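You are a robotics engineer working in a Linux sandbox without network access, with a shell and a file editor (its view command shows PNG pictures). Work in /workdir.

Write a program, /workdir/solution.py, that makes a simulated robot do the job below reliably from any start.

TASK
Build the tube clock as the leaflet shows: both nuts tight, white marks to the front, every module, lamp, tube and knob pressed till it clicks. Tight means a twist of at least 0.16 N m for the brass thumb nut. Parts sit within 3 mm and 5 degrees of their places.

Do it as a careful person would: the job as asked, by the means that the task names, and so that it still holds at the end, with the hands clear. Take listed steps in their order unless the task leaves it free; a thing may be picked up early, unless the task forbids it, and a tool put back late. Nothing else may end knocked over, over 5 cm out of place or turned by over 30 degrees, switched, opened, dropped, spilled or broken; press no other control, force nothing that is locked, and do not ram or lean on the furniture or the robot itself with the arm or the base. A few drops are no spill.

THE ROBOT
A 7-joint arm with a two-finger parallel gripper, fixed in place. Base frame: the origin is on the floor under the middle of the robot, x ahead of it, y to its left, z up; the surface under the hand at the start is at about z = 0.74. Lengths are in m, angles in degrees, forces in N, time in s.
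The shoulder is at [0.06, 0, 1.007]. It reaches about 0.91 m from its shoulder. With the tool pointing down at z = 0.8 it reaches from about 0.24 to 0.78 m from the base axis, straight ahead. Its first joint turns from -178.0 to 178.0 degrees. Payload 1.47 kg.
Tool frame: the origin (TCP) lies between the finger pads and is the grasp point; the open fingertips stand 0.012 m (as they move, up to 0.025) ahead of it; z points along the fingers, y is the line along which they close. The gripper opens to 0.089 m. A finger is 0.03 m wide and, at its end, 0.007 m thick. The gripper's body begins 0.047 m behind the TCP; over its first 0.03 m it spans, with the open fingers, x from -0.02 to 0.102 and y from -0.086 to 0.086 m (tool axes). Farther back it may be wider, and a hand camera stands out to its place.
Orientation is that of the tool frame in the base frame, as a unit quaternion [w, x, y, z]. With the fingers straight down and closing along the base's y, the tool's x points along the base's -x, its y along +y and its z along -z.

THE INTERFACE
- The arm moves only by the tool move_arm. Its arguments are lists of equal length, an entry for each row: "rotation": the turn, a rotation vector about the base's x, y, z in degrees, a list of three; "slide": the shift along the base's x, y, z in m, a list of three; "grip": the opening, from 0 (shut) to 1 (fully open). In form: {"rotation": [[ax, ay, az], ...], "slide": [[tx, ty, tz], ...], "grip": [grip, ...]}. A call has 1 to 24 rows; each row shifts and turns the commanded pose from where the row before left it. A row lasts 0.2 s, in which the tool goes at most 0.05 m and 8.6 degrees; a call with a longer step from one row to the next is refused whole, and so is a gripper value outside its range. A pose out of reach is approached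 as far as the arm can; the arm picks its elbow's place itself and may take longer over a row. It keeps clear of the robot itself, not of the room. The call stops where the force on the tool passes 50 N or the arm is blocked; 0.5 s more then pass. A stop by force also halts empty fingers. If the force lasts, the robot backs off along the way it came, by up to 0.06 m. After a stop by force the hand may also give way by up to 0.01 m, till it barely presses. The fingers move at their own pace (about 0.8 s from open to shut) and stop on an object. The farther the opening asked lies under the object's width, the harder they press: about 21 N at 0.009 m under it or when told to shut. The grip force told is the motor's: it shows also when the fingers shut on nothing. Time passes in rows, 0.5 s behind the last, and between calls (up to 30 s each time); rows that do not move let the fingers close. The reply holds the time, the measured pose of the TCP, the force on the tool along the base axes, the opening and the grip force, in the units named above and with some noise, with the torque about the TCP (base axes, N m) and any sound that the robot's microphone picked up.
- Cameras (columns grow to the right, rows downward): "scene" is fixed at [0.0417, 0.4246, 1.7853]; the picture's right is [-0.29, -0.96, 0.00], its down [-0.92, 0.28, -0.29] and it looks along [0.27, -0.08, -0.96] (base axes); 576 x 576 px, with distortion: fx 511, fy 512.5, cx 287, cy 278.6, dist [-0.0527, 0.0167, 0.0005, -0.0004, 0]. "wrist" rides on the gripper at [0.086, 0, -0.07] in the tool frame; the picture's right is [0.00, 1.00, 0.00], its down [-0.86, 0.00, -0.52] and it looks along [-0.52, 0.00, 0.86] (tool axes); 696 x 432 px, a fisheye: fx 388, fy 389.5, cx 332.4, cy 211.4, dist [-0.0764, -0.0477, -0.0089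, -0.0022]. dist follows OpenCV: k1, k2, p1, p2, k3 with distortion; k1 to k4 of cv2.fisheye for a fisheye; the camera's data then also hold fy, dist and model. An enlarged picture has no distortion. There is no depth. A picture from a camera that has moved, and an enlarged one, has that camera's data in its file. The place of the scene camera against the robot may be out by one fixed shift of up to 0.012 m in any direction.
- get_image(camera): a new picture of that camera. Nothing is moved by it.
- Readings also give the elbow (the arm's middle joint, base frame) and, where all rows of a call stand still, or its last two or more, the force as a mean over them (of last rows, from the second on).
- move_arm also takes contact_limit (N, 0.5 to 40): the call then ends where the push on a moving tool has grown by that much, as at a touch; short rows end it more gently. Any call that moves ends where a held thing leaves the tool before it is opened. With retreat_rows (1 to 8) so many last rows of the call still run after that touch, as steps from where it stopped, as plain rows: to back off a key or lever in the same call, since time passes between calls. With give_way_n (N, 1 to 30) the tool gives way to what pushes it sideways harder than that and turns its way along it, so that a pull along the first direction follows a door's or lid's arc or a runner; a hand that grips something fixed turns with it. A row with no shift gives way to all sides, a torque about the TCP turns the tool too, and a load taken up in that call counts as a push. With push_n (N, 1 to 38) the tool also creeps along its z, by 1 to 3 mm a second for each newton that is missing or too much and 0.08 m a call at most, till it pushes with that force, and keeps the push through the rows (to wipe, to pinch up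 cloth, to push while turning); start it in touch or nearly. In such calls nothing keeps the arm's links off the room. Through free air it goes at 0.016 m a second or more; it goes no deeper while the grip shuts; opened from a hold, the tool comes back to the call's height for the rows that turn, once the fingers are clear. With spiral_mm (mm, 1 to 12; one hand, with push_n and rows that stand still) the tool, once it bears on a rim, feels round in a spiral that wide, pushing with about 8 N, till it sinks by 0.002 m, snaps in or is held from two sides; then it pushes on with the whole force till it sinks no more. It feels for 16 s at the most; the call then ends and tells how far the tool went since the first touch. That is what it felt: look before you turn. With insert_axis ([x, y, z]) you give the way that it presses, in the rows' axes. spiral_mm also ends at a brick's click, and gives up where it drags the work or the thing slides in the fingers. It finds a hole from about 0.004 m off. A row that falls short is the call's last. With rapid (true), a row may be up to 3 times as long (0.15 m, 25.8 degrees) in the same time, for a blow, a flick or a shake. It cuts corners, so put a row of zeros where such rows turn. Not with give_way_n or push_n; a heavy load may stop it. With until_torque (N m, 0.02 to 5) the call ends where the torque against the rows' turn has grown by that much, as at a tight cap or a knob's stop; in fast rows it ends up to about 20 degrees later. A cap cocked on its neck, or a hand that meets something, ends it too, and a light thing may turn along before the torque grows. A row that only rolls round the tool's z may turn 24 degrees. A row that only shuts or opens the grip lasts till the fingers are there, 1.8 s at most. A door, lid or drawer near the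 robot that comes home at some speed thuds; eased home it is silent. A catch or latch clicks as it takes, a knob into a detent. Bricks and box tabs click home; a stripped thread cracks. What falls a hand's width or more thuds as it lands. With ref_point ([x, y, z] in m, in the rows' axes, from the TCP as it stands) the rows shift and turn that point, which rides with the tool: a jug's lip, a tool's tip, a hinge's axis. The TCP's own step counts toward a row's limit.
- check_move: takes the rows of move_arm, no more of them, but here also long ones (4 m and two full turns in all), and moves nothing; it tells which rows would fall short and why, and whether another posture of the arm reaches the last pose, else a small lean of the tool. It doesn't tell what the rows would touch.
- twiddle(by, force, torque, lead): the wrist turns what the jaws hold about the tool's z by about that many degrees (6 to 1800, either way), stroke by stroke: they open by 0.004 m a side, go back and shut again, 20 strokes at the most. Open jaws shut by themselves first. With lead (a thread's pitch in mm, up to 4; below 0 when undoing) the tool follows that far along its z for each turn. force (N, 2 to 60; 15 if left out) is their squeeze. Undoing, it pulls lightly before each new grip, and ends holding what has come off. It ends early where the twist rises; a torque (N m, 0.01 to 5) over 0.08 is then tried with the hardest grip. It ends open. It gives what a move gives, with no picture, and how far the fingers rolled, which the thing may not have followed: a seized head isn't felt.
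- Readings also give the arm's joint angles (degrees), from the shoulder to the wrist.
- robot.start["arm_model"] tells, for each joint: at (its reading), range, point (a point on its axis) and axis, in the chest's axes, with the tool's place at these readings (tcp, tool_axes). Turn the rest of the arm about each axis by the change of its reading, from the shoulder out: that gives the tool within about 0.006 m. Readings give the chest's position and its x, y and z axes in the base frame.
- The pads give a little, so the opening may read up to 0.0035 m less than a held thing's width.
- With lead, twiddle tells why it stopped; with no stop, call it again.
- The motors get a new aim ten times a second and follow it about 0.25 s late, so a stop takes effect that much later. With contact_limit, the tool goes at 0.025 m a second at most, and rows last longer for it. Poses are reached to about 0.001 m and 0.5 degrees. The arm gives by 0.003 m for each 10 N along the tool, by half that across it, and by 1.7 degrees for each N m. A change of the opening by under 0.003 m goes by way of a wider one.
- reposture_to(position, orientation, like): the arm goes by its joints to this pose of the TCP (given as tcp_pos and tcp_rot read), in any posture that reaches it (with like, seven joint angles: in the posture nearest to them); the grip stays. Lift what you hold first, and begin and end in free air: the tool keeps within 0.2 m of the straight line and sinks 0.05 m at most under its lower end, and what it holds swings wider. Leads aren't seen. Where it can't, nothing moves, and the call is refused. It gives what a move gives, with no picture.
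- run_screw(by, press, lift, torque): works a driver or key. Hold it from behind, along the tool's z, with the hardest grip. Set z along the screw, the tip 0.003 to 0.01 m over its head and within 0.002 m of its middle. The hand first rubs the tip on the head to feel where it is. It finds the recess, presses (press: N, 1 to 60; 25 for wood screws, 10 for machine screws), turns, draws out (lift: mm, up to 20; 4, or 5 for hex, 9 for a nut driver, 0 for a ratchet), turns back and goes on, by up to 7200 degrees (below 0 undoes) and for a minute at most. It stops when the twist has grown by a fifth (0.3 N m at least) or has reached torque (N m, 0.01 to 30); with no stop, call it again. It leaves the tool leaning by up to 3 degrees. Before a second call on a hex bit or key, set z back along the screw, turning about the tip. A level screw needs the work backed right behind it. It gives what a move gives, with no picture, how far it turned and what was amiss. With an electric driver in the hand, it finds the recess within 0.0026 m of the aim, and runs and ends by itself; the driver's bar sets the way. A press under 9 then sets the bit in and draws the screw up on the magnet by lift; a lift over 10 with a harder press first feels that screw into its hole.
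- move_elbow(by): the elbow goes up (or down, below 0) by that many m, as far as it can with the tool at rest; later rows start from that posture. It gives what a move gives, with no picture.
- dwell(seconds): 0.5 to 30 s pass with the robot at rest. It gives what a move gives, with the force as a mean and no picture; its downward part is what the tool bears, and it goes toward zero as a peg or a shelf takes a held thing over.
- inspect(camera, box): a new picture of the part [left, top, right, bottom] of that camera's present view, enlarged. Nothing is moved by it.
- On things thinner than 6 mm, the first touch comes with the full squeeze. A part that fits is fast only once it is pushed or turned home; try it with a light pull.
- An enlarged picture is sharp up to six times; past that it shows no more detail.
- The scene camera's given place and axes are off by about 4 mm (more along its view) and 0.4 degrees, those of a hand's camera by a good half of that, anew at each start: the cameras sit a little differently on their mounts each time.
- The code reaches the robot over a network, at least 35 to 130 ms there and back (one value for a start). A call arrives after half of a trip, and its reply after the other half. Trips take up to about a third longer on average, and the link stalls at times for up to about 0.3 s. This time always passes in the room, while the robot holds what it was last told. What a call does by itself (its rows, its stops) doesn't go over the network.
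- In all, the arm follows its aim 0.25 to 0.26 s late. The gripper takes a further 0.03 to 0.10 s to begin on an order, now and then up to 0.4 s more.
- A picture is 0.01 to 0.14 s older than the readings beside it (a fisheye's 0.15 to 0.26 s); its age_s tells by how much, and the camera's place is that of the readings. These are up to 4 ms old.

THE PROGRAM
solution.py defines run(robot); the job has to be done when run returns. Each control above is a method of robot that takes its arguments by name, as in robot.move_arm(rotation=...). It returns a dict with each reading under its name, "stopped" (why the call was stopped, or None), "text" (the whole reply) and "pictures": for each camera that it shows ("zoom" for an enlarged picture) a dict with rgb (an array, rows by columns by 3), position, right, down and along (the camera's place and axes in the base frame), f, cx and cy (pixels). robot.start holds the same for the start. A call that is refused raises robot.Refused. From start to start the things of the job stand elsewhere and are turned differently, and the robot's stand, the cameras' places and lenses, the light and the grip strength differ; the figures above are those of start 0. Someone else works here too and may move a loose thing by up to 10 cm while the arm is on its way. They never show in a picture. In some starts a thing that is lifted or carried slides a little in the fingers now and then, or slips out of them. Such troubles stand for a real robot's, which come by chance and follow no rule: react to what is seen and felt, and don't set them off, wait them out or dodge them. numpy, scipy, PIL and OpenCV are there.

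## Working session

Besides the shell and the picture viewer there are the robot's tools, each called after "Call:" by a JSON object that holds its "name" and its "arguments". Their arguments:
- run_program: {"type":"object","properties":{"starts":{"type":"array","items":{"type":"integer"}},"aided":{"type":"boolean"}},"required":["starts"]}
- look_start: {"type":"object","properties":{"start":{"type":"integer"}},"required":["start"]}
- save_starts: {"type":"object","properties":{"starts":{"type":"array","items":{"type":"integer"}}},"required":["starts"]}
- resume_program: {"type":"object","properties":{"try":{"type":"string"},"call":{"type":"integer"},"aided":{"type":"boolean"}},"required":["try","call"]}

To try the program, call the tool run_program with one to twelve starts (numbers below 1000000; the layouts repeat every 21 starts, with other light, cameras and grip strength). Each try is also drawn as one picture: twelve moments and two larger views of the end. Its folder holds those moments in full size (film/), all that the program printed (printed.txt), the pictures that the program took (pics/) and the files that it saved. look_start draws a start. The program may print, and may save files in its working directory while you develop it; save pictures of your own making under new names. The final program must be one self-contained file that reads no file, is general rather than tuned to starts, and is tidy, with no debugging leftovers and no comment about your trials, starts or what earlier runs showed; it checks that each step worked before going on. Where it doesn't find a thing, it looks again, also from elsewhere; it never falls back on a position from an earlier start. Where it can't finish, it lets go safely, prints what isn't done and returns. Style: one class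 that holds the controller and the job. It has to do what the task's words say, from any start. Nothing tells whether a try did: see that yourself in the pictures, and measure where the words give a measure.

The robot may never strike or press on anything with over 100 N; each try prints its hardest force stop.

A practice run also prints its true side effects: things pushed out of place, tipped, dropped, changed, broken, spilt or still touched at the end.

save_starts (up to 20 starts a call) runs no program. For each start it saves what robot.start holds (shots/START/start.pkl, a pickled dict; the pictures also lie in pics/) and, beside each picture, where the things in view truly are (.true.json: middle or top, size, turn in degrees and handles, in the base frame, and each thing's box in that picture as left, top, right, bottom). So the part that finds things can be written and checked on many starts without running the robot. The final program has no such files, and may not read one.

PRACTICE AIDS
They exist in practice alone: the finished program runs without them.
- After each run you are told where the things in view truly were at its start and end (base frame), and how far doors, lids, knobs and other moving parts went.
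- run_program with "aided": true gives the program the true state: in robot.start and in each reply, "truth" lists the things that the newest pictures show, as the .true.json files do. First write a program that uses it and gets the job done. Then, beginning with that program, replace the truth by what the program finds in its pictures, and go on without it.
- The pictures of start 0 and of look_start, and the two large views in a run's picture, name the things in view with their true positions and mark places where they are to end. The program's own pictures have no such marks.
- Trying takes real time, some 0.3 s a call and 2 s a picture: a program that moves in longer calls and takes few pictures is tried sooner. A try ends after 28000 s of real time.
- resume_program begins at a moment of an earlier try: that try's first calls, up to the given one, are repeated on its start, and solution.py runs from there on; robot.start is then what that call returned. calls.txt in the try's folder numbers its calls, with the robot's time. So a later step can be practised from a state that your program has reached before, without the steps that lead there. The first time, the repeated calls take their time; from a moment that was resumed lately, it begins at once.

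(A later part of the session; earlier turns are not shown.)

```bash
cd /workdir; cat src/p6_job.py | sed -n 1,520p
```

```text
# ---------------------------------------------------------------------------
# The controller and the job. Poses are in the kit's frame unless noted.
# ---------------------------------------------------------------------------
PATIENCE = 5000
MOST_LEAN = {"nut": 1, "fascia": 8, "knob": 16, "red module": 35, "blue module": 35, "yellow module": 35}


class Trouble(Exception):
    """A step didn't work out."""


class ClockBuilder:
    def __init__(self, robot):
        self.robot, self.reply = robot, robot.start
        self.rng = np.random.default_rng(0)
        self.wrist = robot.start["pictures"]["wrist"]
        self.kit, self.eye, self.mat = np.eye(4), np.eye(4), None
        self.aim, self.opening = self.tool(), WIDEST
        self.held, self.clicked = None, False
        self.things, self.bare, self.gap_made = [], None, False
        self.clutter = np.maximum(clutter_of(FLOOR > TABLE), 50)

    # ----- The arm -----------------------------------------------------------

    def tool(self):
        w, x, y, z = self.reply["tcp_rot"]
        return inv(self.kit) @ pose(1000 * np.array(self.reply["tcp_pos"]), Rotation.from_quat([x, y, z, w]).as_matrix())

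    def width(self):
        return 1000 * self.reply["width"]

    def shoulder(self):
        return apply(inv(self.kit), 1000 * np.array(self.reply["chest position"]) + 60 * X)

    def inward(self, point):
        return heading(self.shoulder() - point)

    def shift_frame(self, kit):
        self.aim, self.kit = inv(kit) @ self.kit @ self.aim, kit

    def call(self, control, **arguments):
        """Runs a control, keeps track of the commanded pose, and notices a click or the loss of a part."""
        try:
            self.reply = getattr(self.robot, control)(**arguments)
        except self.robot.Refused as refusal:
            self.aim = self.tool()
            raise Trouble(f"a move was refused ({refusal})")
        self.clicked |= "snap" in str(self.reply.get("heard"))
        tool = self.tool()
        miss = np.r_[tool[:3, 3] - self.aim[:3, 3], turn_of(tool @ inv(self.aim))]
        share = 1 if self.reply["stopped"] or "push_n" in arguments or length(miss) > 5 else 0.2
        self.aim = pose(self.aim[:3, 3] + share * miss[:3], (turn(miss[3:], share) @ self.aim)[:3, :3])
        if self.held and abs(self.width() + 1 - self.held.grip.width) > 4:
            raise Trouble(f"the {self.held.kind} has slipped")
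        return not self.reply["stopped"] and not any(name.startswith("out of reach") for name in self.reply)

    def follow(self, path, **options):
        """Moves the tool through the poses; tells whether it got through without a stop."""
        for start in range(0, len(path), 24):
            poses = self.kit @ np.array([self.aim, *path[start:start + 24]])
            self.aim = inv(self.kit) @ poses[-1]
            if not self.call("move_arm", rotation=turn_of(poses[1:] @ inv(poses[:-1])).tolist(),
                             slide=(np.diff(poses[:, :3, 3], axis=0) / 1000).tolist(),
                             grip=[self.opening / WIDEST] * (len(poses) - 1), **options):
                return False
        return True

    def move(self, goal, step=25, rest=0, **options):
        return self.follow([*line(self.aim, goal, step), *[goal] * rest], **options)

    def grip(self, opening):
        self.opening = min(opening, WIDEST)
        self.follow([self.aim])

    def squeeze(self, width):
        """Closes the fingers on something that wide, lightly at first."""
        self.grip(width - 1)
        self.grip(0)

    def raise_elbow(self):
        """Undoes the elbow's drift to the side; by the arm's joints if it has swung far round or is stretched out."""
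        joints = self.reply["joint angles"]
        if abs(joints[2]) > 82 or joints[3] < 22:
            self.move(moved(self.aim, max(0, 230 - self.aim[2, 3]) * Z), rest=2)
            goal = moved(self.tool(), 70 * (joints[3] < 22) * turn(Z, self.inward(self.aim[:3, 3]))[:3, 0])
            arm = posture(goal, self.shoulder())
            with contextlib.suppress(Trouble):
                self.call("reposture_to", position=((self.kit @ goal)[:3, 3] / 1000).tolist(), orientation=self.reply["tcp_rot"],
                          like=[wrap(arm.first + heading(self.kit[:3, 0])), 20, 0, 90, 0, 60, float(arm.last)])
        elif abs(joints[2]) > 40:
            self.call("move_elbow", by=0.3)

    def travel(self, goal):
        """Takes the tool to a pose: up, across in free air, and down."""
        points = hand_points(round(min(self.opening, self.width())), round(max(self.opening, self.width())))
        relief = widened(self.relief(), 12)
        if self.held:
            points = np.vstack([points, apply(inv(self.held.grasp), PARTS[self.held.kind].skin[::5, :3])])
        elif length((goal - self.aim)[:2, 3]) > 60:
            relief = np.maximum(relief, 66)
        for attempt in range(3):
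            self.raise_elbow()
            path = route(self.aim, goal, self.reply["joint angles"][6], self.shoulder())
            cruise = np.max(path[:, 2, 3] - headroom(relief, points, path)) + 22
            path[:, 2, 3] = np.maximum(path[:, 2, 3], cruise)
            outward = unit((path[:, :3, 3] - self.shoulder()) * (1, 1, 0))
            path = moved(path, -outward * np.maximum(posture(path, self.shoulder()).stretch - 12, 0)[:, None])
            up, down = line(self.aim, path[0], 35), line(path[-1], goal, 25)
            if self.follow([*up, *path, *down, goal, goal]) and length((self.tool() - goal)[:3, 3]) < 5:
                return
        raise Trouble("the arm didn't get to its place")

    # ----- Looking -----------------------------------------------------------

    def relief(self, without=None):
        """Everything that the hand has to keep clear of."""
        return np.maximum(self.ground(without), self.clutter)

    def ground(self, without=None):
        """Everything that a part may rest on."""
        ground = BARE_KIT
        for form, T in self.known(without):
            ground = with_solids(ground, form.solids, T)
        return ground

    def known(self, without=None):
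        return [(PARTS[thing.kind], thing.T) for thing in self.things if thing is not without]

    def others(self, without=None):
        return [(FIXTURES, np.eye(4)), *self.known(without)]

    def look(self, point, size, without=None):
        """An enlarged picture of the place around a point, size mm wide, from where the hand is."""
        tool, frame = self.tool(), np.array(self.wrist["rgb"].shape[1::-1])
        ahead = apply(inv(tool @ MOUNT), point)
        half = np.clip(self.wrist["f"] * size / length(ahead) / 2, 36, frame[1] / 2 - 1)
        pixel = np.clip(cv2.fisheye.projectPoints(ahead[None, None], *lens_of(self.wrist))[0].ravel(), half, frame - half)
        box = [int(pixel[k] + side * int(half)) for side in (-1, 1) for k in (0, 1)]
        picture = self.robot.inspect(camera="wrist", box=box)["pictures"]["zoom"]
        view = Record(image=cv2.GaussianBlur(np.float32(picture["rgb"]), (0, 0), 1), f=picture["f"],
                      centre=np.array([picture["cx"], picture["cy"]]), distance=length(ahead), told=camera_of(picture),
                      mount=self.kit @ tool @ MOUNT, hand=[(fingers(round(self.width()), round(self.width())), tool)])
        view.camera = corrected(view, self.kit, self.eye)
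        self.mat = mat_colour(view) if self.mat is None else self.mat
        draw_maps(view, self.mat)
        cover(view, self.known(without))
        return view

    def view(self, point, size, distance, side, tilt, without=None):
        """Looks at a point from as near as can be to the wished distance, side and tilt from the vertical."""
        tool = viewpoint(np.asarray(point, float), distance, side, tilt, self.relief(without), self.shoulder())
        if tool is None:
            raise Trouble("a place is out of the camera's reach")
        self.opening = WIDEST
        self.travel(tool)
        return self.look(point, size, without)

    def locate_clock(self):
        """Finds the mat from afar, then the board from close by, which also calibrates the hand camera."""
        picture = self.robot.start["pictures"]["scene"]
        for attempt in range(3):
            self.shift_frame(find_mat(picture))
            middle, self.mat = np.array([0, 25, 30.0]), None
            views = [self.view(middle, 360, 380, self.inward(middle) + 30 - 40 * attempt, 30)]
            self.shift_frame(self.kit @ find_board(views[0]))
            for x, distance, side, tilt in ((-60, 190, 70, 46), (60, 200, 150, 22), (-60, 270, -140, 30),
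                                            (60, 190, -75, 46), (0, 200, -35, 22)):
                views.append(self.view(middle + x * X, 160, distance, self.inward(middle) + side, tilt))
            kit, eye = calibrate(views, self.kit)
            if edge_support(views, BOARD, np.eye(4)) > 0.72 - 0.08 * attempt:
                self.shift_frame(kit)
                self.eye = eye
                return
            self.travel(moved(self.aim, (150 - 300 * attempt, -100, 150)))
            picture = self.robot.get_image(camera="scene")["pictures"]["scene"]
        raise Trouble("the clock wasn't found")

    def survey(self, turned=0):
        """Looks over the whole mat and its surroundings, and finds all loose parts anew."""
        spots = [np.array([x, y * flip, 0.0]) + 28 * Y for x, flip in ((-385, 1), (-130, -1), (130, 1), (385, -1))
                 for y in (-103, 103)]
        views = [self.view(spot, 300, 370, self.inward(spot) + side + turned, 30 - abs(turned) / 4)
                 for side, order in ((-30, spots), (30, spots[::-1])) for spot in order]
        self.things = [thing for thing in self.things if thing.done]
        if self.bare is None:
            self.bare = bare_table(views)
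            self.note_clutter()
        self.take_stock(views)

    def note_clutter(self):
        self.clutter = clutter_of(self.bare | (widened(self.ground(), 4) > widened(FLOOR, 4)))

    def missing(self, kind):
        return len(SEATS[kind]) - sum(thing.kind == kind for thing in self.things)

    def is_vacant(self, kind, T):
        middle = middle_of(PARTS[kind], T)
        return all(length(middle_of(PARTS[thing.kind], thing.T) - middle) > 11 + 9 * (thing.kind == kind)
                   for thing in self.things if "fascia" not in (kind, thing.kind) or kind == thing.kind)

    def add(self, find, views):
        self.things.append(find)
        for view in views:
            cover(view, self.known())

    def forget(self, thing):
        self.things = [other for other in self.things if other is not thing]

    def take_stock(self, views):
        """Adds the missing parts that the views show: first those in holders or on the clock, then all others."""
        for view in views:
            cover(view, self.known())
        for kind, part in PARTS.items():
            for T in HOLDERS.get(kind, []) + [moved(seat, 3 * Z) for seat in SEATS[kind]]:
                near = showing(views, middle_of(part, T), 0.4 * part.size.max())
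                if near and self.missing(kind) and self.is_vacant(kind, T) and colour_merit(near, part, T[None]) > -0.2:
                    find = appraise(near, kind, [T], self.ground(), self.others())
                    if find.support > SURE:
                        self.add(find, views)
        for kind in PARTS:
            while self.missing(kind) and self.seek(views, kind):
                self.note_clutter()

    def seek(self, views, kind):
        """Adds one more part of a kind, if the views show one. Doubtful finds get a closer look."""
        part, ground, doubtful = PARTS[kind], self.ground(), []
        room = (widened(widened(np.uint8(self.bare), 45), -49) > 0) | (widened(FLOOR, 24) > TABLE)
        places = itertools.zip_longest(*[likely_places(views, part, colour, ground, room) for colour in part.colours])
        for place in itertools.islice(filter(None, itertools.chain.from_iterable(places)), 8):
            near = showing(views, place.at, 0.4 * part.size.max())
            poses = hunt(near, part, place, ground, self.rng)
            find = appraise(near, kind, poses, ground, self.others()) if len(poses) else None
            if find and self.is_vacant(kind, find.T):
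                if find.support > SURE:
                    self.add(find, views)
                    return True
                doubtful.append(find)
        for find in sorted(doubtful, key=lambda find: -find.support)[:3]:
            with contextlib.suppress(Trouble):
                if find.support > 0.18 and self.examine(find) and self.is_vacant(kind, find.T):
                    self.add(find, views)
                    return True
        return False

    def examine(self, thing):
        """Looks at a loose part from close by, and from more sides till it is sure. Gives the views, if it is there."""
        kind, part, views = thing.kind, PARTS[thing.kind], []
        ground, others, find = self.ground(thing), self.others(thing), thing
        turns, sides = iter((45, -45, 115, -115, 180, 0)), []

        def wants_mark():
            return part.marked and tilt_of(find.T) < 6

        def was_faced():
            return any(abs(wrap(heading(-find.T[:3, 1]) - side)) < 25 for side in sides)

        while len(views) < 6:
            middle, upright = middle_of(part, find.T), tilt_of(find.T) < 6
            face_it = wants_mark() and find.mark > 0.6 * MARKED and not was_faced()
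            sides.append(heading(-find.T[:3, 1]) if face_it else self.inward(middle) + next(turns))
            size = part.size.max() + (30 if upright else 60)
            views.append(self.view(middle, size, 220 + size / 4, sides[-1], 50 if wants_mark() else 35, thing))
            find = appraise(views, kind, [find.T, thing.T][:len(views)], ground, others)
            if find.support < 0.5 or not upright:
                place = Record(colour=part.colours[-1], at=middle)
                find = appraise(views, kind, [find.T, *hunt(views, part, place, ground, self.rng)], ground, others)
            if find.support > SURE - 0.03 * min(len(views), 3):
                vars(thing).update(vars(find))
                if find.mark > MARKED and was_faced() if wants_mark() else tilt_of(find.T) < 6 or len(views) > 1:
                    break
            elif len(views) > 2 or (len(views) > 1 and find.support < 0.2):
                return None
        return views

    def find_again(self, kind, places):
        """Searches around the places where a part may have been lost, and then all over."""
        for place in places:
            with contextlib.suppress(Trouble):
                if any(map(self.missing, PARTS)):
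                    self.take_stock([self.view(place * (1, 1, 0), 330, 380, self.inward(place) + side, tilt)
                                     for side, tilt in ((-45, 32), (0, 15), (45, 32))])
        for turned in (0, 25, -25):
            if self.missing(kind) and self.reply["clock"] < PATIENCE:
                self.survey(turned)

    # ----- Handling ----------------------------------------------------------

    def plan(self, thing, targets, costs, most_lean):
        """The best way to take a part to one of the targets, or None."""
        spin = roll_of(PARTS[thing.kind], thing.T)
        move = best_move(thing.kind, thing.T @ spin, np.array(targets), np.array(costs, float),
                         widened(self.relief(thing), 2), self.shoulder(), most_lean)
        if move:
            vars(move).update(kind=thing.kind, mark=thing.mark, grasp=spin @ move.grasp, target=move.target @ inv(spin))
        return move

    def plan_to_seat(self, thing, seat):
        part = PARTS[thing.kind]
        if part.marked and (tilt_of(thing.T) > 6 or thing.mark < MARKED):
            return None
        spins = [0] if part.keyed else range(0, 360, 15 if part.is_round else 180)
        return self.plan(thing, [seat @ turn(Z, spin) for spin in spins], [0] * len(spins), MOST_LEAN.get(thing.kind, 23))

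    def plan_to_rest(self, thing, away=0):
        """The best way to stand a part in a holder or lay it in the open, so many mm away or more, or None."""
        part, places = PARTS[thing.kind], []
        for holder in HOLDERS.get(thing.kind, []):
            if not part.keyed or headroom(self.ground(thing), part.skin[part.skin[:, 2] > 9, :3] * (1.2, 1.2, 1), holder) > 0:
                far = length((holder - thing.T)[:2, 3]) / 1000 + max(0, length(holder[:2, 3] - self.shoulder()[:2]) - 620) / 50
                plays = {"tube": range(-90, 90, 15), "lamp": (-12, 0, 12)}.get(thing.kind, [0])
                places += [(holder @ turn(Z, half + play) @ roll_of(part, thing.T), far + abs(play) / 12 * (thing.kind == "lamp"))
                           for half in (0, 180) for play in plays]
        rests = part.rests[np.unique(np.round(tilt_of(part.rests) / 4), return_index=True)[1]] if part.is_round else part.rests
        spots = free_spots(self.relief(thing), self.shoulder(), part.size.max() / 2)
        for spot, rest, yaw in itertools.product(spots, rests, range(0, 360, 15)):
            T, tilt = moved(turn(Z, yaw) @ rest @ roll_of(part, rest), spot), tilt_of(rest)
            tilt = min(tilt, 180 - tilt) if thing.kind in REVERSIBLE else tilt
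            awry = abs(abs(wrap(heading(T[:3, 2]) - self.inward(spot))) - 75) / 60 * (10 < tilt < 170)
            dead_end = 110 < tilt < 140 and abs(rest[2, 0]) > 0.5
            if tilt < tilt_of(thing.T) + 55 and not (part.keyed and tilt < 10) and not dead_end:
                turns_to_go = np.sum(tilt > np.array([10, 60, 140]))
                places += [(moved(T, drop * Z), 1 + tilt / 20 + 11 * turns_to_go + awry + drop / 8)
                           for drop in ((0, 4, 8, 12) if part.size.max() < 30 else (0,))]
        places = [(T, cost + self.rng.random() / 2) for T, cost in places if length((T - thing.T)[:2, 3]) >= away]
        return self.plan(thing, *zip(*places), 68) if places else None

    def pick(self, thing, views, move):
        """Takes hold of a part, after a last look from just above it."""
        part = PARTS[thing.kind]
        goal = thing.T @ move.grasp
        tips = apply(goal, finger_reach(move.grip.width) * Z)
        above = max(28, apply(thing.T, part.corners)[:, 2].max() + 10 - tips[2]) * way_out(goal)
        self.opening = min(move.grip.width + 2 * move.gap, WIDEST)
        self.travel(moved(goal, above))
        middle, others = middle_of(part, thing.T), self.others(thing)
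        view = self.look(middle, part.size.max() + 30, thing)
        T = refine([view, *views], thing.kind, thing.T, self.ground(thing), others, (2, 1.2, 0.8, 0.5)).T
        if edge_support([view], part, T, others, 0.7) > 0.25:
            thing.T = T @ turn(Z, -turn_of(inv(thing.T) @ T)[2] * (part.is_round and thing.mark < MARKED))
            goal = thing.T @ move.grasp
        elif not is_screened(middle, view.camera[:3, 3], widened(self.relief(thing), 6)):
            self.forget(thing)
            raise Trouble(f"the {thing.kind} is no longer where it was")
        self.move(moved(goal, above - 10 * unit(above)))
        self.move(goal, 5, contact_limit=4)
        if (self.tool() - goal)[2, 3] > 3:
            raise Trouble(f"the fingers met something on their way to the {thing.kind}")
        self.squeeze(move.grip.width)
        if abs(self.width() + 1 - move.grip.width) > 4:
            raise Trouble(f"the fingers didn't close on the {thing.kind}")
        off = inv(goal) @ self.tool()
        move.grasp = move.grasp @ nudge([off[0, 3], 0, off[2, 3], 0, turn_of(off)[1], 0])
        self.forget(thing)
        self.held, move.origin = move, thing.T

    def carried(self):
        return self.tool() @ inv(self.held.grasp)

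    def check_hold(self):
        """Sees whether the held part has slid or turned between the pads."""
        part, tool, T = PARTS[self.held.kind], self.tool(), self.carried()
        view = self.look(middle_of(part, T), part.size.max() + 40)
        T = slid(view, part, T, tool @ shift(z=finger_reach(self.held.grip.width) - 6), self.others())
        if self.held.kind == "lamp" and self.held.mark > MARKED:
            T = spun(view, part, T, self.others())
        self.held.grasp = inv(T) @ tool

    def bring(self, target):
        """Takes the held part over its target and lowers it till it touches."""
        part = PARTS[self.held.kind]
        above = 10 - min(0, headroom(widened(self.ground(), 3), part.skin[:, :3], target))
        self.travel(moved(target, above * Z) @ self.held.grasp)
        self.check_hold()
        self.move(moved(target, (above - 4) * Z) @ self.held.grasp, 8)
        self.clicked = False
        self.move(moved(target, -2 * Z) @ self.held.grasp, 4, contact_limit=3)

    def height_over(self, target):
        return (self.carried() - target)[2, 3]

    def push(self, force, path, **options):
        self.follow(path, push_n=force, insert_axis=[0, 0, -1], **options)

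    def lift(self):
        """Raises the held part, from a seat with a light pull only. Tells whether it came free."""
        start, seated = self.aim, any(is_at(self.carried(), seat) for seat in SEATS[self.held.kind])
        for attempt in range(2):
            if self.move(moved(start, 16 * Z), 4, contact_limit=4 if seated else 15):
                return True
            self.move(start, 3)
        return False

    def insert(self, target, clicks):
        """Brings the held part into its hole or onto its stud, feeling for the way where it doesn't go in."""
        def is_home():
            return self.clicked if clicks else self.height_over(target) < 1.5

        def push_on(force):
            height = np.inf
            while not is_home() and -3 < self.height_over(target) < height - 1:
                height = self.height_over(target)
                self.push(force, [self.aim] * 8)

        force, axis = 14 if clicks else 5, pose(target[:3, 3])
        sway = np.sin(np.arange(1, 17) * np.pi / 4) * (self.held.kind != "fascia")
        for attempt in range(3):
            self.bring(target)
            push_on(force if self.height_over(target) < 2.5 else 5)
            if not is_home() and self.height_over(target) > 4 - 1.5 * attempt:
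                self.push(8, [self.aim] * 3, spiral_mm=3 + attempt / 2)
            if not is_home() and self.height_over(target) > 4:
                self.push(6, axis @ turn(Z, (6 + 2.5 * attempt) * sway) @ inv(axis) @ self.aim)
            push_on(force)
            if is_home() or self.height_over(target) < 2.5 or not self.lift():
                return
        raise Trouble(f"the {self.held.kind} didn't go in")

    def press(self, thing):
        """Presses on top of a part with shut fingers till it clicks."""
        tools = thing.T @ shift(z=PARTS[thing.kind].size[2] + finger_reach(0)) @ turn(Z, np.arange(0, 360, 15)) @ DOWN
        cost = strain_of(tools, self.shoulder(), 5) + crowding_of(moved(tools, -2 * Z), self.relief(thing), 0, 0)
        self.opening, goal = 0, tools[np.argmin(cost)]
        self.travel(moved(goal, 25 * Z))
        self.move(moved(goal, -2 * Z), 4, contact_limit=3)
        for force in (18, 26, 34):
            if not self.clicked:
                self.push(force, [self.aim] * 8)
        self.move(moved(goal, 30 * Z), 10, rest=2)

    def start_thread(self, seat):
        """Sets the held nut on its stud and turns it till it holds against a light pull."""
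        seat = seat @ turn(Z, posture(seat @ self.held.grasp, self.shoulder()).last + 120)
        axis = pose(seat[:3, 3])
        for attempt in range(3):
            self.bring(seat)
            self.push(3, axis @ turn(Z, -20.0 * np.arange(1, 12)) @ inv(axis) @ self.aim)
            start = self.aim
            if not self.move(moved(start, 6 * Z), 1, contact_limit=3.5):
                self.move(start)
                return
        raise Trouble("the nut didn't take on its thread")

    def regrip(self, seat):
        """Opens the fingers around a nut on its stud, turns the hand back and grips the nut again."""
        held, self.held = self.held, None
        self.grip(held.grip.width + 10)
        hold = pose(seat[:3, 3] + (4 + finger_reach(held.grip.width)) * Z) @ turn(Z, heading(self.aim[:3, 0])) @ DOWN
        back = -110 - posture(hold, self.shoulder()).last
        self.follow([*line(self.aim, hold, 5), *hold @ turn(Z, np.linspace(0, back, int(abs(back) / 23) + 2)[1:])])
        self.squeeze(held.grip.width)
        self.held = held

    def tighten(self, seat):
        """Runs a started nut down its stud, stroke by stroke, and turns it tight."""
        strokes = np.arange(1, 11)
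        for stroke in range(16):
            self.regrip(seat)
            if not self.follow(self.aim @ pose(np.outer(strokes * 22 / 360, Z)) @ turn(Z, 22.0 * strokes), until_torque=0.1):
                for torque in (0.26, 0.21, 0.18):
                    self.regrip(seat)
                    self.follow(self.aim @ turn(Z, 2.7 * np.arange(1, 25)), until_torque=torque)
                    if "torque" in str(self.reply["stopped"]):
                        return
        raise Trouble("the nut didn't get tight")

    def release(self, target):
        """Lets go of the held part and draws the hand away; the part is noted to be at the target or under it."""
        held, self.held = self.held, None
        drop = np.clip(gap_under(held.kind, target, self.ground()), 0, 15)
        thing = Record(kind=held.kind, T=moved(target, -drop * Z), mark=held.mark, done=False)
        self.things.append(thing)
        self.grip(held.grip.width + 2 * held.gap)
        tips = apply(self.aim, finger_reach(held.grip.width) * Z)
        rise = max(28, apply(target, PARTS[held.kind].corners)[:, 2].max() + 10 - tips[2])
        self.move(moved(self.aim, rise * way_out(self.aim)), 10, rest=2)
        return thing

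    def put_down(self, target):
        if any(length((target - holder)[:3, 3]) < 2 for holder in HOLDERS.get(self.held.kind, [])):
            self.insert(target, False)
        else:
            self.bring(target)
        self.release(target)

    def rearrange(self, thing, views, away=0):
        """Puts a part where it can be taken better. Tells whether there was a way."""
        move = self.plan_to_rest(thing, away)
        if move:
            self.pick(thing, views, move)
            if not self.lift():
                raise Trouble(f"the {thing.kind} is stuck")
            self.put_down(move.target)
        return move is not None

    def make_room(self, thing):
        """Moves away a loose part that keeps the fingers from this one. Tells whether there was one."""
        others = [other for other in self.things if not other.done and other is not thing]
        for other in sorted(others, key=lambda other: length((other.T - thing.T)[:2, 3]))[:4]:
            self.forget(other)
            helps = self.plan_to_rest(thing)
            self.things.append(other)
            if helps and (views := self.examine(other)) and self.rearrange(other, views, 140):
                return True
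        return False

    def make_gap(self, thing):
        """Once only, eases aside a large low thing, like a basket, that keeps the fingers from a part. Tells if it did."""
        middle, clutter = middle_of(PARTS[thing.kind], thing.T), self.clutter
        self.clutter = widened(clutter, -20)
        helps, self.clutter = self.plan_to_rest(thing), clutter
        edge = CELLS[clutter > 0][np.argmin(length(CELLS[clutter > 0] - middle[:2]))] if helps else None
        if not helps or self.gap_made or abs(edge[0]) < MAT[:, 0].max():
            return False
        top = apply(thing.T, PARTS[thing.kind].corners)[:, 2].max() + 8
        self.shove(np.r_[edge, top + 8], [heading(middle[:2] - edge)], [0], np.maximum(self.ground(), top))
        self.gap_made = True
        self.bare |= bare_table([self.view(middle, 240, 300, side, 20) for side in self.inward(middle) + np.array([-30, 30])])
        self.note_clutter()
```

```bash
cd /workdir; cat src/p6_job.py | sed -n 520,680p; cat src/dev_tail.py
```

```text
        self.note_clutter()
        return True

    def dislodge(self, thing):
        """Pushes a part that can't be pinched as it lies a little way, where that is free and leads onto the mat."""
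        part, sides = PARTS[thing.kind], np.arange(0, 360, 15)
        middle, ways = middle_of(part, thing.T), -turn(Z, sides)[:, None, :3, 0] * np.arange(0, 25, 8)[:, None]
        room = headroom(self.relief(thing), part.skin[::3, :3], moved(thing.T, ways))
        climb = np.maximum(room[:, :1] - room, 0).mean(1)
        ends = (middle + ways[:, -1])[:, :2]
        astray = length(ends - np.clip(ends, MAT.min(0) + 20, MAT.max(0) - 20))
        top = np.r_[middle[:2], apply(thing.T, part.corners)[:, 2].max()]
        self.shove(top, sides, climb / 2 + astray / 4 + 2 * self.rng.random(len(sides)), self.ground(thing))
        self.forget(thing)
        self.find_again(thing.kind, [middle])

    def shove(self, point, sides, costs, ground):
        """With shut fingers just over the ground, pushes what is under a point a little way, from one of the sides."""
        side, back, roll, lean = np.array(list(itertools.product(
            sides, range(12, 60, 2), (-90, 90, 0, 180), range(-24, 25, 12)))).T
        frames, tips = pose(point) @ turn(Z, side) @ pose(np.outer(back, X)), fingers(0, 0).corners
        tools = frames @ turn(Z, roll) @ DOWN @ turn(Y, lean) @ shift(z=-finger_reach(0))
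        tools = moved(tools, np.outer(1.5 - headroom(widened(ground, 2), tips, tools), Z))
        depth = point[2] - apply(tools, tips)[..., 2].min(1)
        cost = strain_of(tools, self.shoulder(), 25) + np.repeat(costs, len(side) // len(sides)) + back / 10 + (roll % 180 == 0)
        cost = np.where(depth > 1, cost + np.maximum(6 - depth, 0) / 3, np.inf)
        cost[cost < np.inf] += crowding_of(tools[cost < np.inf], widened(self.relief(), 2), 0, 0)
        if not np.isfinite(cost.min()):
            raise Trouble("there is no room for the fingers")
        self.opening, goal, way = 0, tools[np.argmin(cost)], -frames[np.argmin(cost), :3, 0]
        self.travel(moved(goal, 25 * Z))
        self.move(moved(goal, -4 * Z), 4, contact_limit=3)
        self.move(moved(self.aim, Z))
        self.move(moved(self.aim, 25 * way), 3, contact_limit=6)
        self.follow([moved(self.aim, step - 3 * way) for step in (0 * Z, 15 * Z, 30 * Z)])

    def recover(self):
        """Gets the hand empty and free. A part that it still holds goes back to where it came from."""
        if self.held and self.width() > 3:
            self.held.grip = Record(width=self.width() + 1)
            with contextlib.suppress(Trouble):
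                if self.lift():
                    self.put_down(self.held.origin)
        self.held = None
        self.grip(max(self.opening, self.width() + 8))
        self.move(moved(self.aim, np.clip(140 - self.aim[2, 3], 0, 60) * way_out(self.aim)), 10)

    # ----- The job -----------------------------------------------------------

    def loose(self, kind):
        return [thing for thing in self.things if thing.kind == kind and not thing.done]

    def open_seats(self, kind):
        return [seat for seat in SEATS[kind]
                if not any(thing.done and thing.kind == kind and is_at(thing.T, seat) for thing in self.things)]

    def sits(self, thing):
        """Whether a part that was just put in place shows there."""
        part, others = PARTS[thing.kind], self.others(thing)
        middle = middle_of(part, thing.T)
        views = [self.look(middle, part.size.max() + 30, thing)]
        for side in (40, -40, None):
            find = refine(views, thing.kind, thing.T, self.ground(thing), others, (1.5, 1, 0.6, 0.5))
            if find.support > 0.3 and length(middle_of(part, find.T) - middle) < 2.5 and tilt_of(find.T) < 4.5:
                return True
            if side:
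                views.append(self.view(middle, part.size.max() + 30, 220 + part.size.max() / 3, self.inward(middle) + side, 40, thing))
        return False

    def mount(self, thing, views, move):
        """Takes a part to its seat and makes it fast there."""
        kind, part, seat = thing.kind, PARTS[thing.kind], move.target
        self.pick(thing, views, move)
        self.clicked = False
        free = self.lift()
        if not free and not is_at(thing.T, seat):
            raise Trouble(f"the {kind} is stuck")
        if kind == "nut":
            if free:
                self.start_thread(seat)
            self.tighten(seat)
        elif free:
            self.insert(seat, part.clicks)
        thing = self.release(seat)
        if part.clicks and not self.clicked:
            self.press(thing)
        thing.done = self.clicked or self.sits(thing)
        if not thing.done:
            self.forget(thing)
            raise Trouble(f"the {kind} doesn't sit in its place")

    def attempt(self, thing, seat=None):
        """One try at bringing a part to its seat, or nearer to that."""
        near = middle_of(PARTS[thing.kind], thing.T)
        try:
            views = self.examine(thing)
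            if not views:
                self.forget(thing)
                raise Trouble(f"the {thing.kind} isn't where it was")
            move = None if seat is None else self.plan_to_seat(thing, seat)
            if move:
                self.mount(thing, views, move)
            elif not (self.rearrange(thing, views) or self.make_gap(thing) or self.make_room(thing)):
                self.dislodge(thing)
        except Trouble as trouble:
            print(f"Trying again: {trouble}.")
            last = self.tool()[:3, 3]
            self.recover()
            self.find_again(thing.kind, [last, near] if length((last - near)[:2]) > 150 else [near])

    def tidy(self):
        """Stands up the tubes and lamps that lie about, the highest first, so that they are out of the way."""
        for attempt in range(2):
            fallen = [thing for thing in self.loose("tube") + self.loose("lamp") if tilt_of(thing.T) > 6]
            for thing in sorted(fallen, key=lambda thing: -middle_of(PARTS[thing.kind], thing.T)[2]):
                move = any(thing is other for other in self.things) and self.plan_to_rest(thing)
                if move and (attempt == 0 or tilt_of(move.target) < 6):
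                    self.attempt(thing)

    def install(self, kind):
        """Fills all seats of a kind, taking first what is on a seat already, then what stands upright near the arm."""
        tries = 0
        while seats := self.open_seats(kind):
            if not self.loose(kind):
                self.find_again(kind, [])
            if not self.loose(kind) or tries == 8 or self.reply["clock"] > PATIENCE:
                raise Trouble(f"a {kind} couldn't be {'put in place' if self.loose(kind) else 'found'}")
            begun = [(thing, seat) for thing in self.loose(kind) for seat in seats if is_at(thing.T, seat)]
            nearest = min(self.loose(kind), key=lambda thing: length(thing.T[:3, 3] - self.shoulder())
                          + 400 * (tilt_of(thing.T) > 6) + 100 * tries * self.rng.random())
            self.attempt(*(begun[0] if begun else (nearest, min(seats, key=lambda seat: length((seat - nearest.T)[:2, 3])))))
            tries = tries + 1 if len(self.open_seats(kind)) == len(seats) else 0

    def build(self):
        self.locate_clock()
        self.survey()
        self.tidy()
        for kind in SEATS:
            self.install(kind)

    def run(self):
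        try:
            self.build()
        except Trouble as trouble:
            print(f"Giving up: {trouble}.")
            self.recover()
        self.move(moved(self.aim, max(0, 180 - self.aim[2, 3]) * Z))
        left = [kind for kind in SEATS if self.open_seats(kind)]
        print("Not done: " + ", ".join(left) + "." if left else "The clock is built.")


def run(robot):
    ClockBuilder(robot).run()


# ===== DEV =====
import pickle, time, os, traceback, glob
MAX_TROUBLES = 6
MAX_REAL = 2700
STOP_AFTER = None
np.set_printoptions(precision=1, suppress=True, linewidth=200)
Base = ClockBuilder
def pf(kind, T): return '%s %s tilt %.0f yaw %.0f' % (kind, middle_of(PARTS[kind], T), tilt_of(T), heading(T[:3, 0]))
class ClockBuilder(Base):
    def __init__(self, robot):
        self.ncall = 0; self.nview = 0; self.logf = open('log.txt', 'a'); self.t0 = time.time()
        if robot.start['clock'] < 1: super().__init__(robot)
        else:
            states = [pickle.load(open(f, 'rb')) for f in glob.glob('/workdir/tmp/resume*.pk')]
            vars(self).update(min(states, key=lambda s: length((s['kit'] @ s['aim'])[:3, 3] - 1000 * np.array(robot.start['tcp_pos'])))); self.robot, self.reply = robot, robot.start
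            vars(self).setdefault('gap_made', False)
            self.clutter = np.maximum(clutter_of(FLOOR > TABLE), 50)
            if self.bare is not None:
                if self.bare.ndim == 1: self.bare = np.unpackbits(self.bare)[:FLOOR.size].reshape(FLOOR.shape) > 0
                self.note_clutter()
        self.troubles = 0
    def log(self, *a): print('%4d %5.0f' % (self.ncall, self.reply['clock']), *a, file=self.logf, flush=True)
    def checkpoint(self):
        d = {k: v for k, v in vars(self).items() if k not in ('robot', 'logf', 'reply', 't0', 'clutter')}
        if d['bare'] is not None: d['bare'] = np.packbits(d['bare'])
        pickle.dump(d, open('state_%d.pk' % self.ncall, 'wb'))
    def call(self, control, **kw):
        self.ncall += 1
        if time.time() - self.t0 > MAX_REAL: self.troubles = 99; globals()['PATIENCE'] = 0
        try: return super().call(control, **kw)
        finally:
            r = self.reply; T = self.tool(); opt = {k: v for k, v in kw.items() if k not in ('rotation', 'slide', 'grip', 'insert_axis', 'position', 'orientation', 'like')}
            extra = {k[:14]: str(v)[:60] for k, v in r.items() if k not in ('stopped', 'text', 'clock', 'tcp_pos', 'tcp_rot', 'wrist_force', 'ft_torque', 'width', 'grip_force', 'joint angles', 'elbow', 'chest position', 'chest axes', 'pictures', 'truth', 'mean force') and not k.startswith('joints allow') and not k.startswith('stop')}
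            self.log('   .', control[:6], len(kw.get('slide', [])), opt or '', T[:3, 3], 'lean %.0f' % lean_of(T), 'F', np.array(r['wrist_force']) @ self.kit[:3, :3], 'Mz %.2f' % r['ft_torque'][2], 'w %.1f' % self.width(), 'q', np.round(r['joint angles']).astype(int), (r['stopped'] or '')[:60], extra or '',
                     ('part %s' % self.carried()[:3, 3]) if self.held else '')
    def look(self, point, size, without=None):
        self.ncall += 1; real = self.robot.inspect; got = {}
        class R:
            def inspect(_, **k): got['r'] = real(**k); return got['r']
        keep, self.robot = self.robot, R()
        try: v = super().look(point, size, without)
        finally: self.robot = keep
        v.name = self.ncall; self.truth = got['r'].get('truth', [])
        pickle.dump(dict(f=v.f, centre=v.centre, distance=v.distance, told=v.told, mount=v.mount, camera=v.camera, width=self.width(), tool=v.hand[0][1], mat=self.mat, kit=self.kit, eye=self.eye, point=point,
                         things=[(t.kind, t.T, t is without) for t in self.things], held=self.held and (self.held.kind, self.carried()), truth=self.truth), open('view_%d.pk' % self.ncall, 'wb'))
        near = sorted(self.truth, key=lambda t: length(apply(inv(self.kit), 1000 * np.array(t['centre'])) - point))[:1] if size < 380 and size != 300 else []
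        self.log('  look', np.array(point), size.__round__(), *['TRUE %s %s tilt %s yaw %.0f' % (t['name'][:14], apply(inv(self.kit), 1000 * np.array(t['centre'])), t['tilt'], wrap(t['yaw'] - heading(self.kit[:3, 0]))) for t in near])
        return v
    def locate_clock(self):
        super().locate_clock(); self.log('KIT', self.kit[:3, 3], '%.2f' % heading(self.kit[:3, 0]), 'eye', self.eye[:3, 3], turn_of(self.eye) * 10, 'mat', self.mat * 100); self.checkpoint()
    def add(self, find, views):
        self.log(' ADD', pf(find.kind, find.T), 'sup %.2f mark %.2f' % (find.support, find.mark)); super().add(find, views)
    def examine(self, thing):
        self.log(' EXAMINE', pf(thing.kind, thing.T)); v = super().examine(thing)
        self.log(' SEEN' if v else ' NOT SEEN', pf(thing.kind, thing.T), 'sup %.2f mark %.2f views %d' % (getattr(thing, 'support', 0), getattr(thing, 'mark', 0), len(v or []))); return v
    def plan(self, thing, *a):
        t = time.process_time(); m = super().plan(thing, *a)
        if m: G = thing.T @ m.grasp; H = m.target @ m.grasp
        self.log(' PLAN %.1fs' % (time.process_time() - t), *(['cost %.2f w %.0f gap %.1f' % (m.cost, m.grip.width, m.gap), 'tip', apply(m.grasp, finger_reach(m.grip.width) * Z), 'lean %.0f -> %.0f cam %.0f -> %.0f' % (lean_of(G), lean_of(H), heading(G[:3, 0]), heading(H[:3, 0])), 'to', pf(thing.kind, m.target)] if m else ['none'])); return m
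    def pick(self, thing, *a):
        super().pick(thing, *a); self.log(' PICKED', pf(thing.kind, thing.T))
    def check_hold(self):
        T = self.carried(); tool = self.tool(); super().check_hold(); F = self.carried(); D = inv(tool) @ F @ inv(T) @ tool
        self.log(' HOLD', pf(self.held.kind, T), 'by', (F - T)[:3, 3], turn_of(D), 'grip', self.reply['grip_force'])
    def sits(self, thing):
        ok = super().sits(thing); self.log(' SITS', ok); return ok
    def attempt(self, thing, seat=None):
        self.checkpoint(); self.log('ATTEMPT', thing.kind, None if seat is None else seat[:3, 3], 'real %.0f' % (time.time() - self.t0)); super().attempt(thing, seat)
        if self.troubles >= MAX_TROUBLES: raise Trouble('dev: too many troubles')
    def recover(self):
        self.troubles += 1; self.log('RECOVER', traceback.format_exc().strip().split('\n')[-1].split('Trouble')[-1]); super().recover()
    def build(self):
        if self.bare is None:
            if self.mat is None: self.locate_clock()
            self.survey()
        if STOP_AFTER == 'survey': return self.checkpoint()
        self.tidy()
        for kind in SEATS: self.install(kind)
        self.checkpoint()
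```

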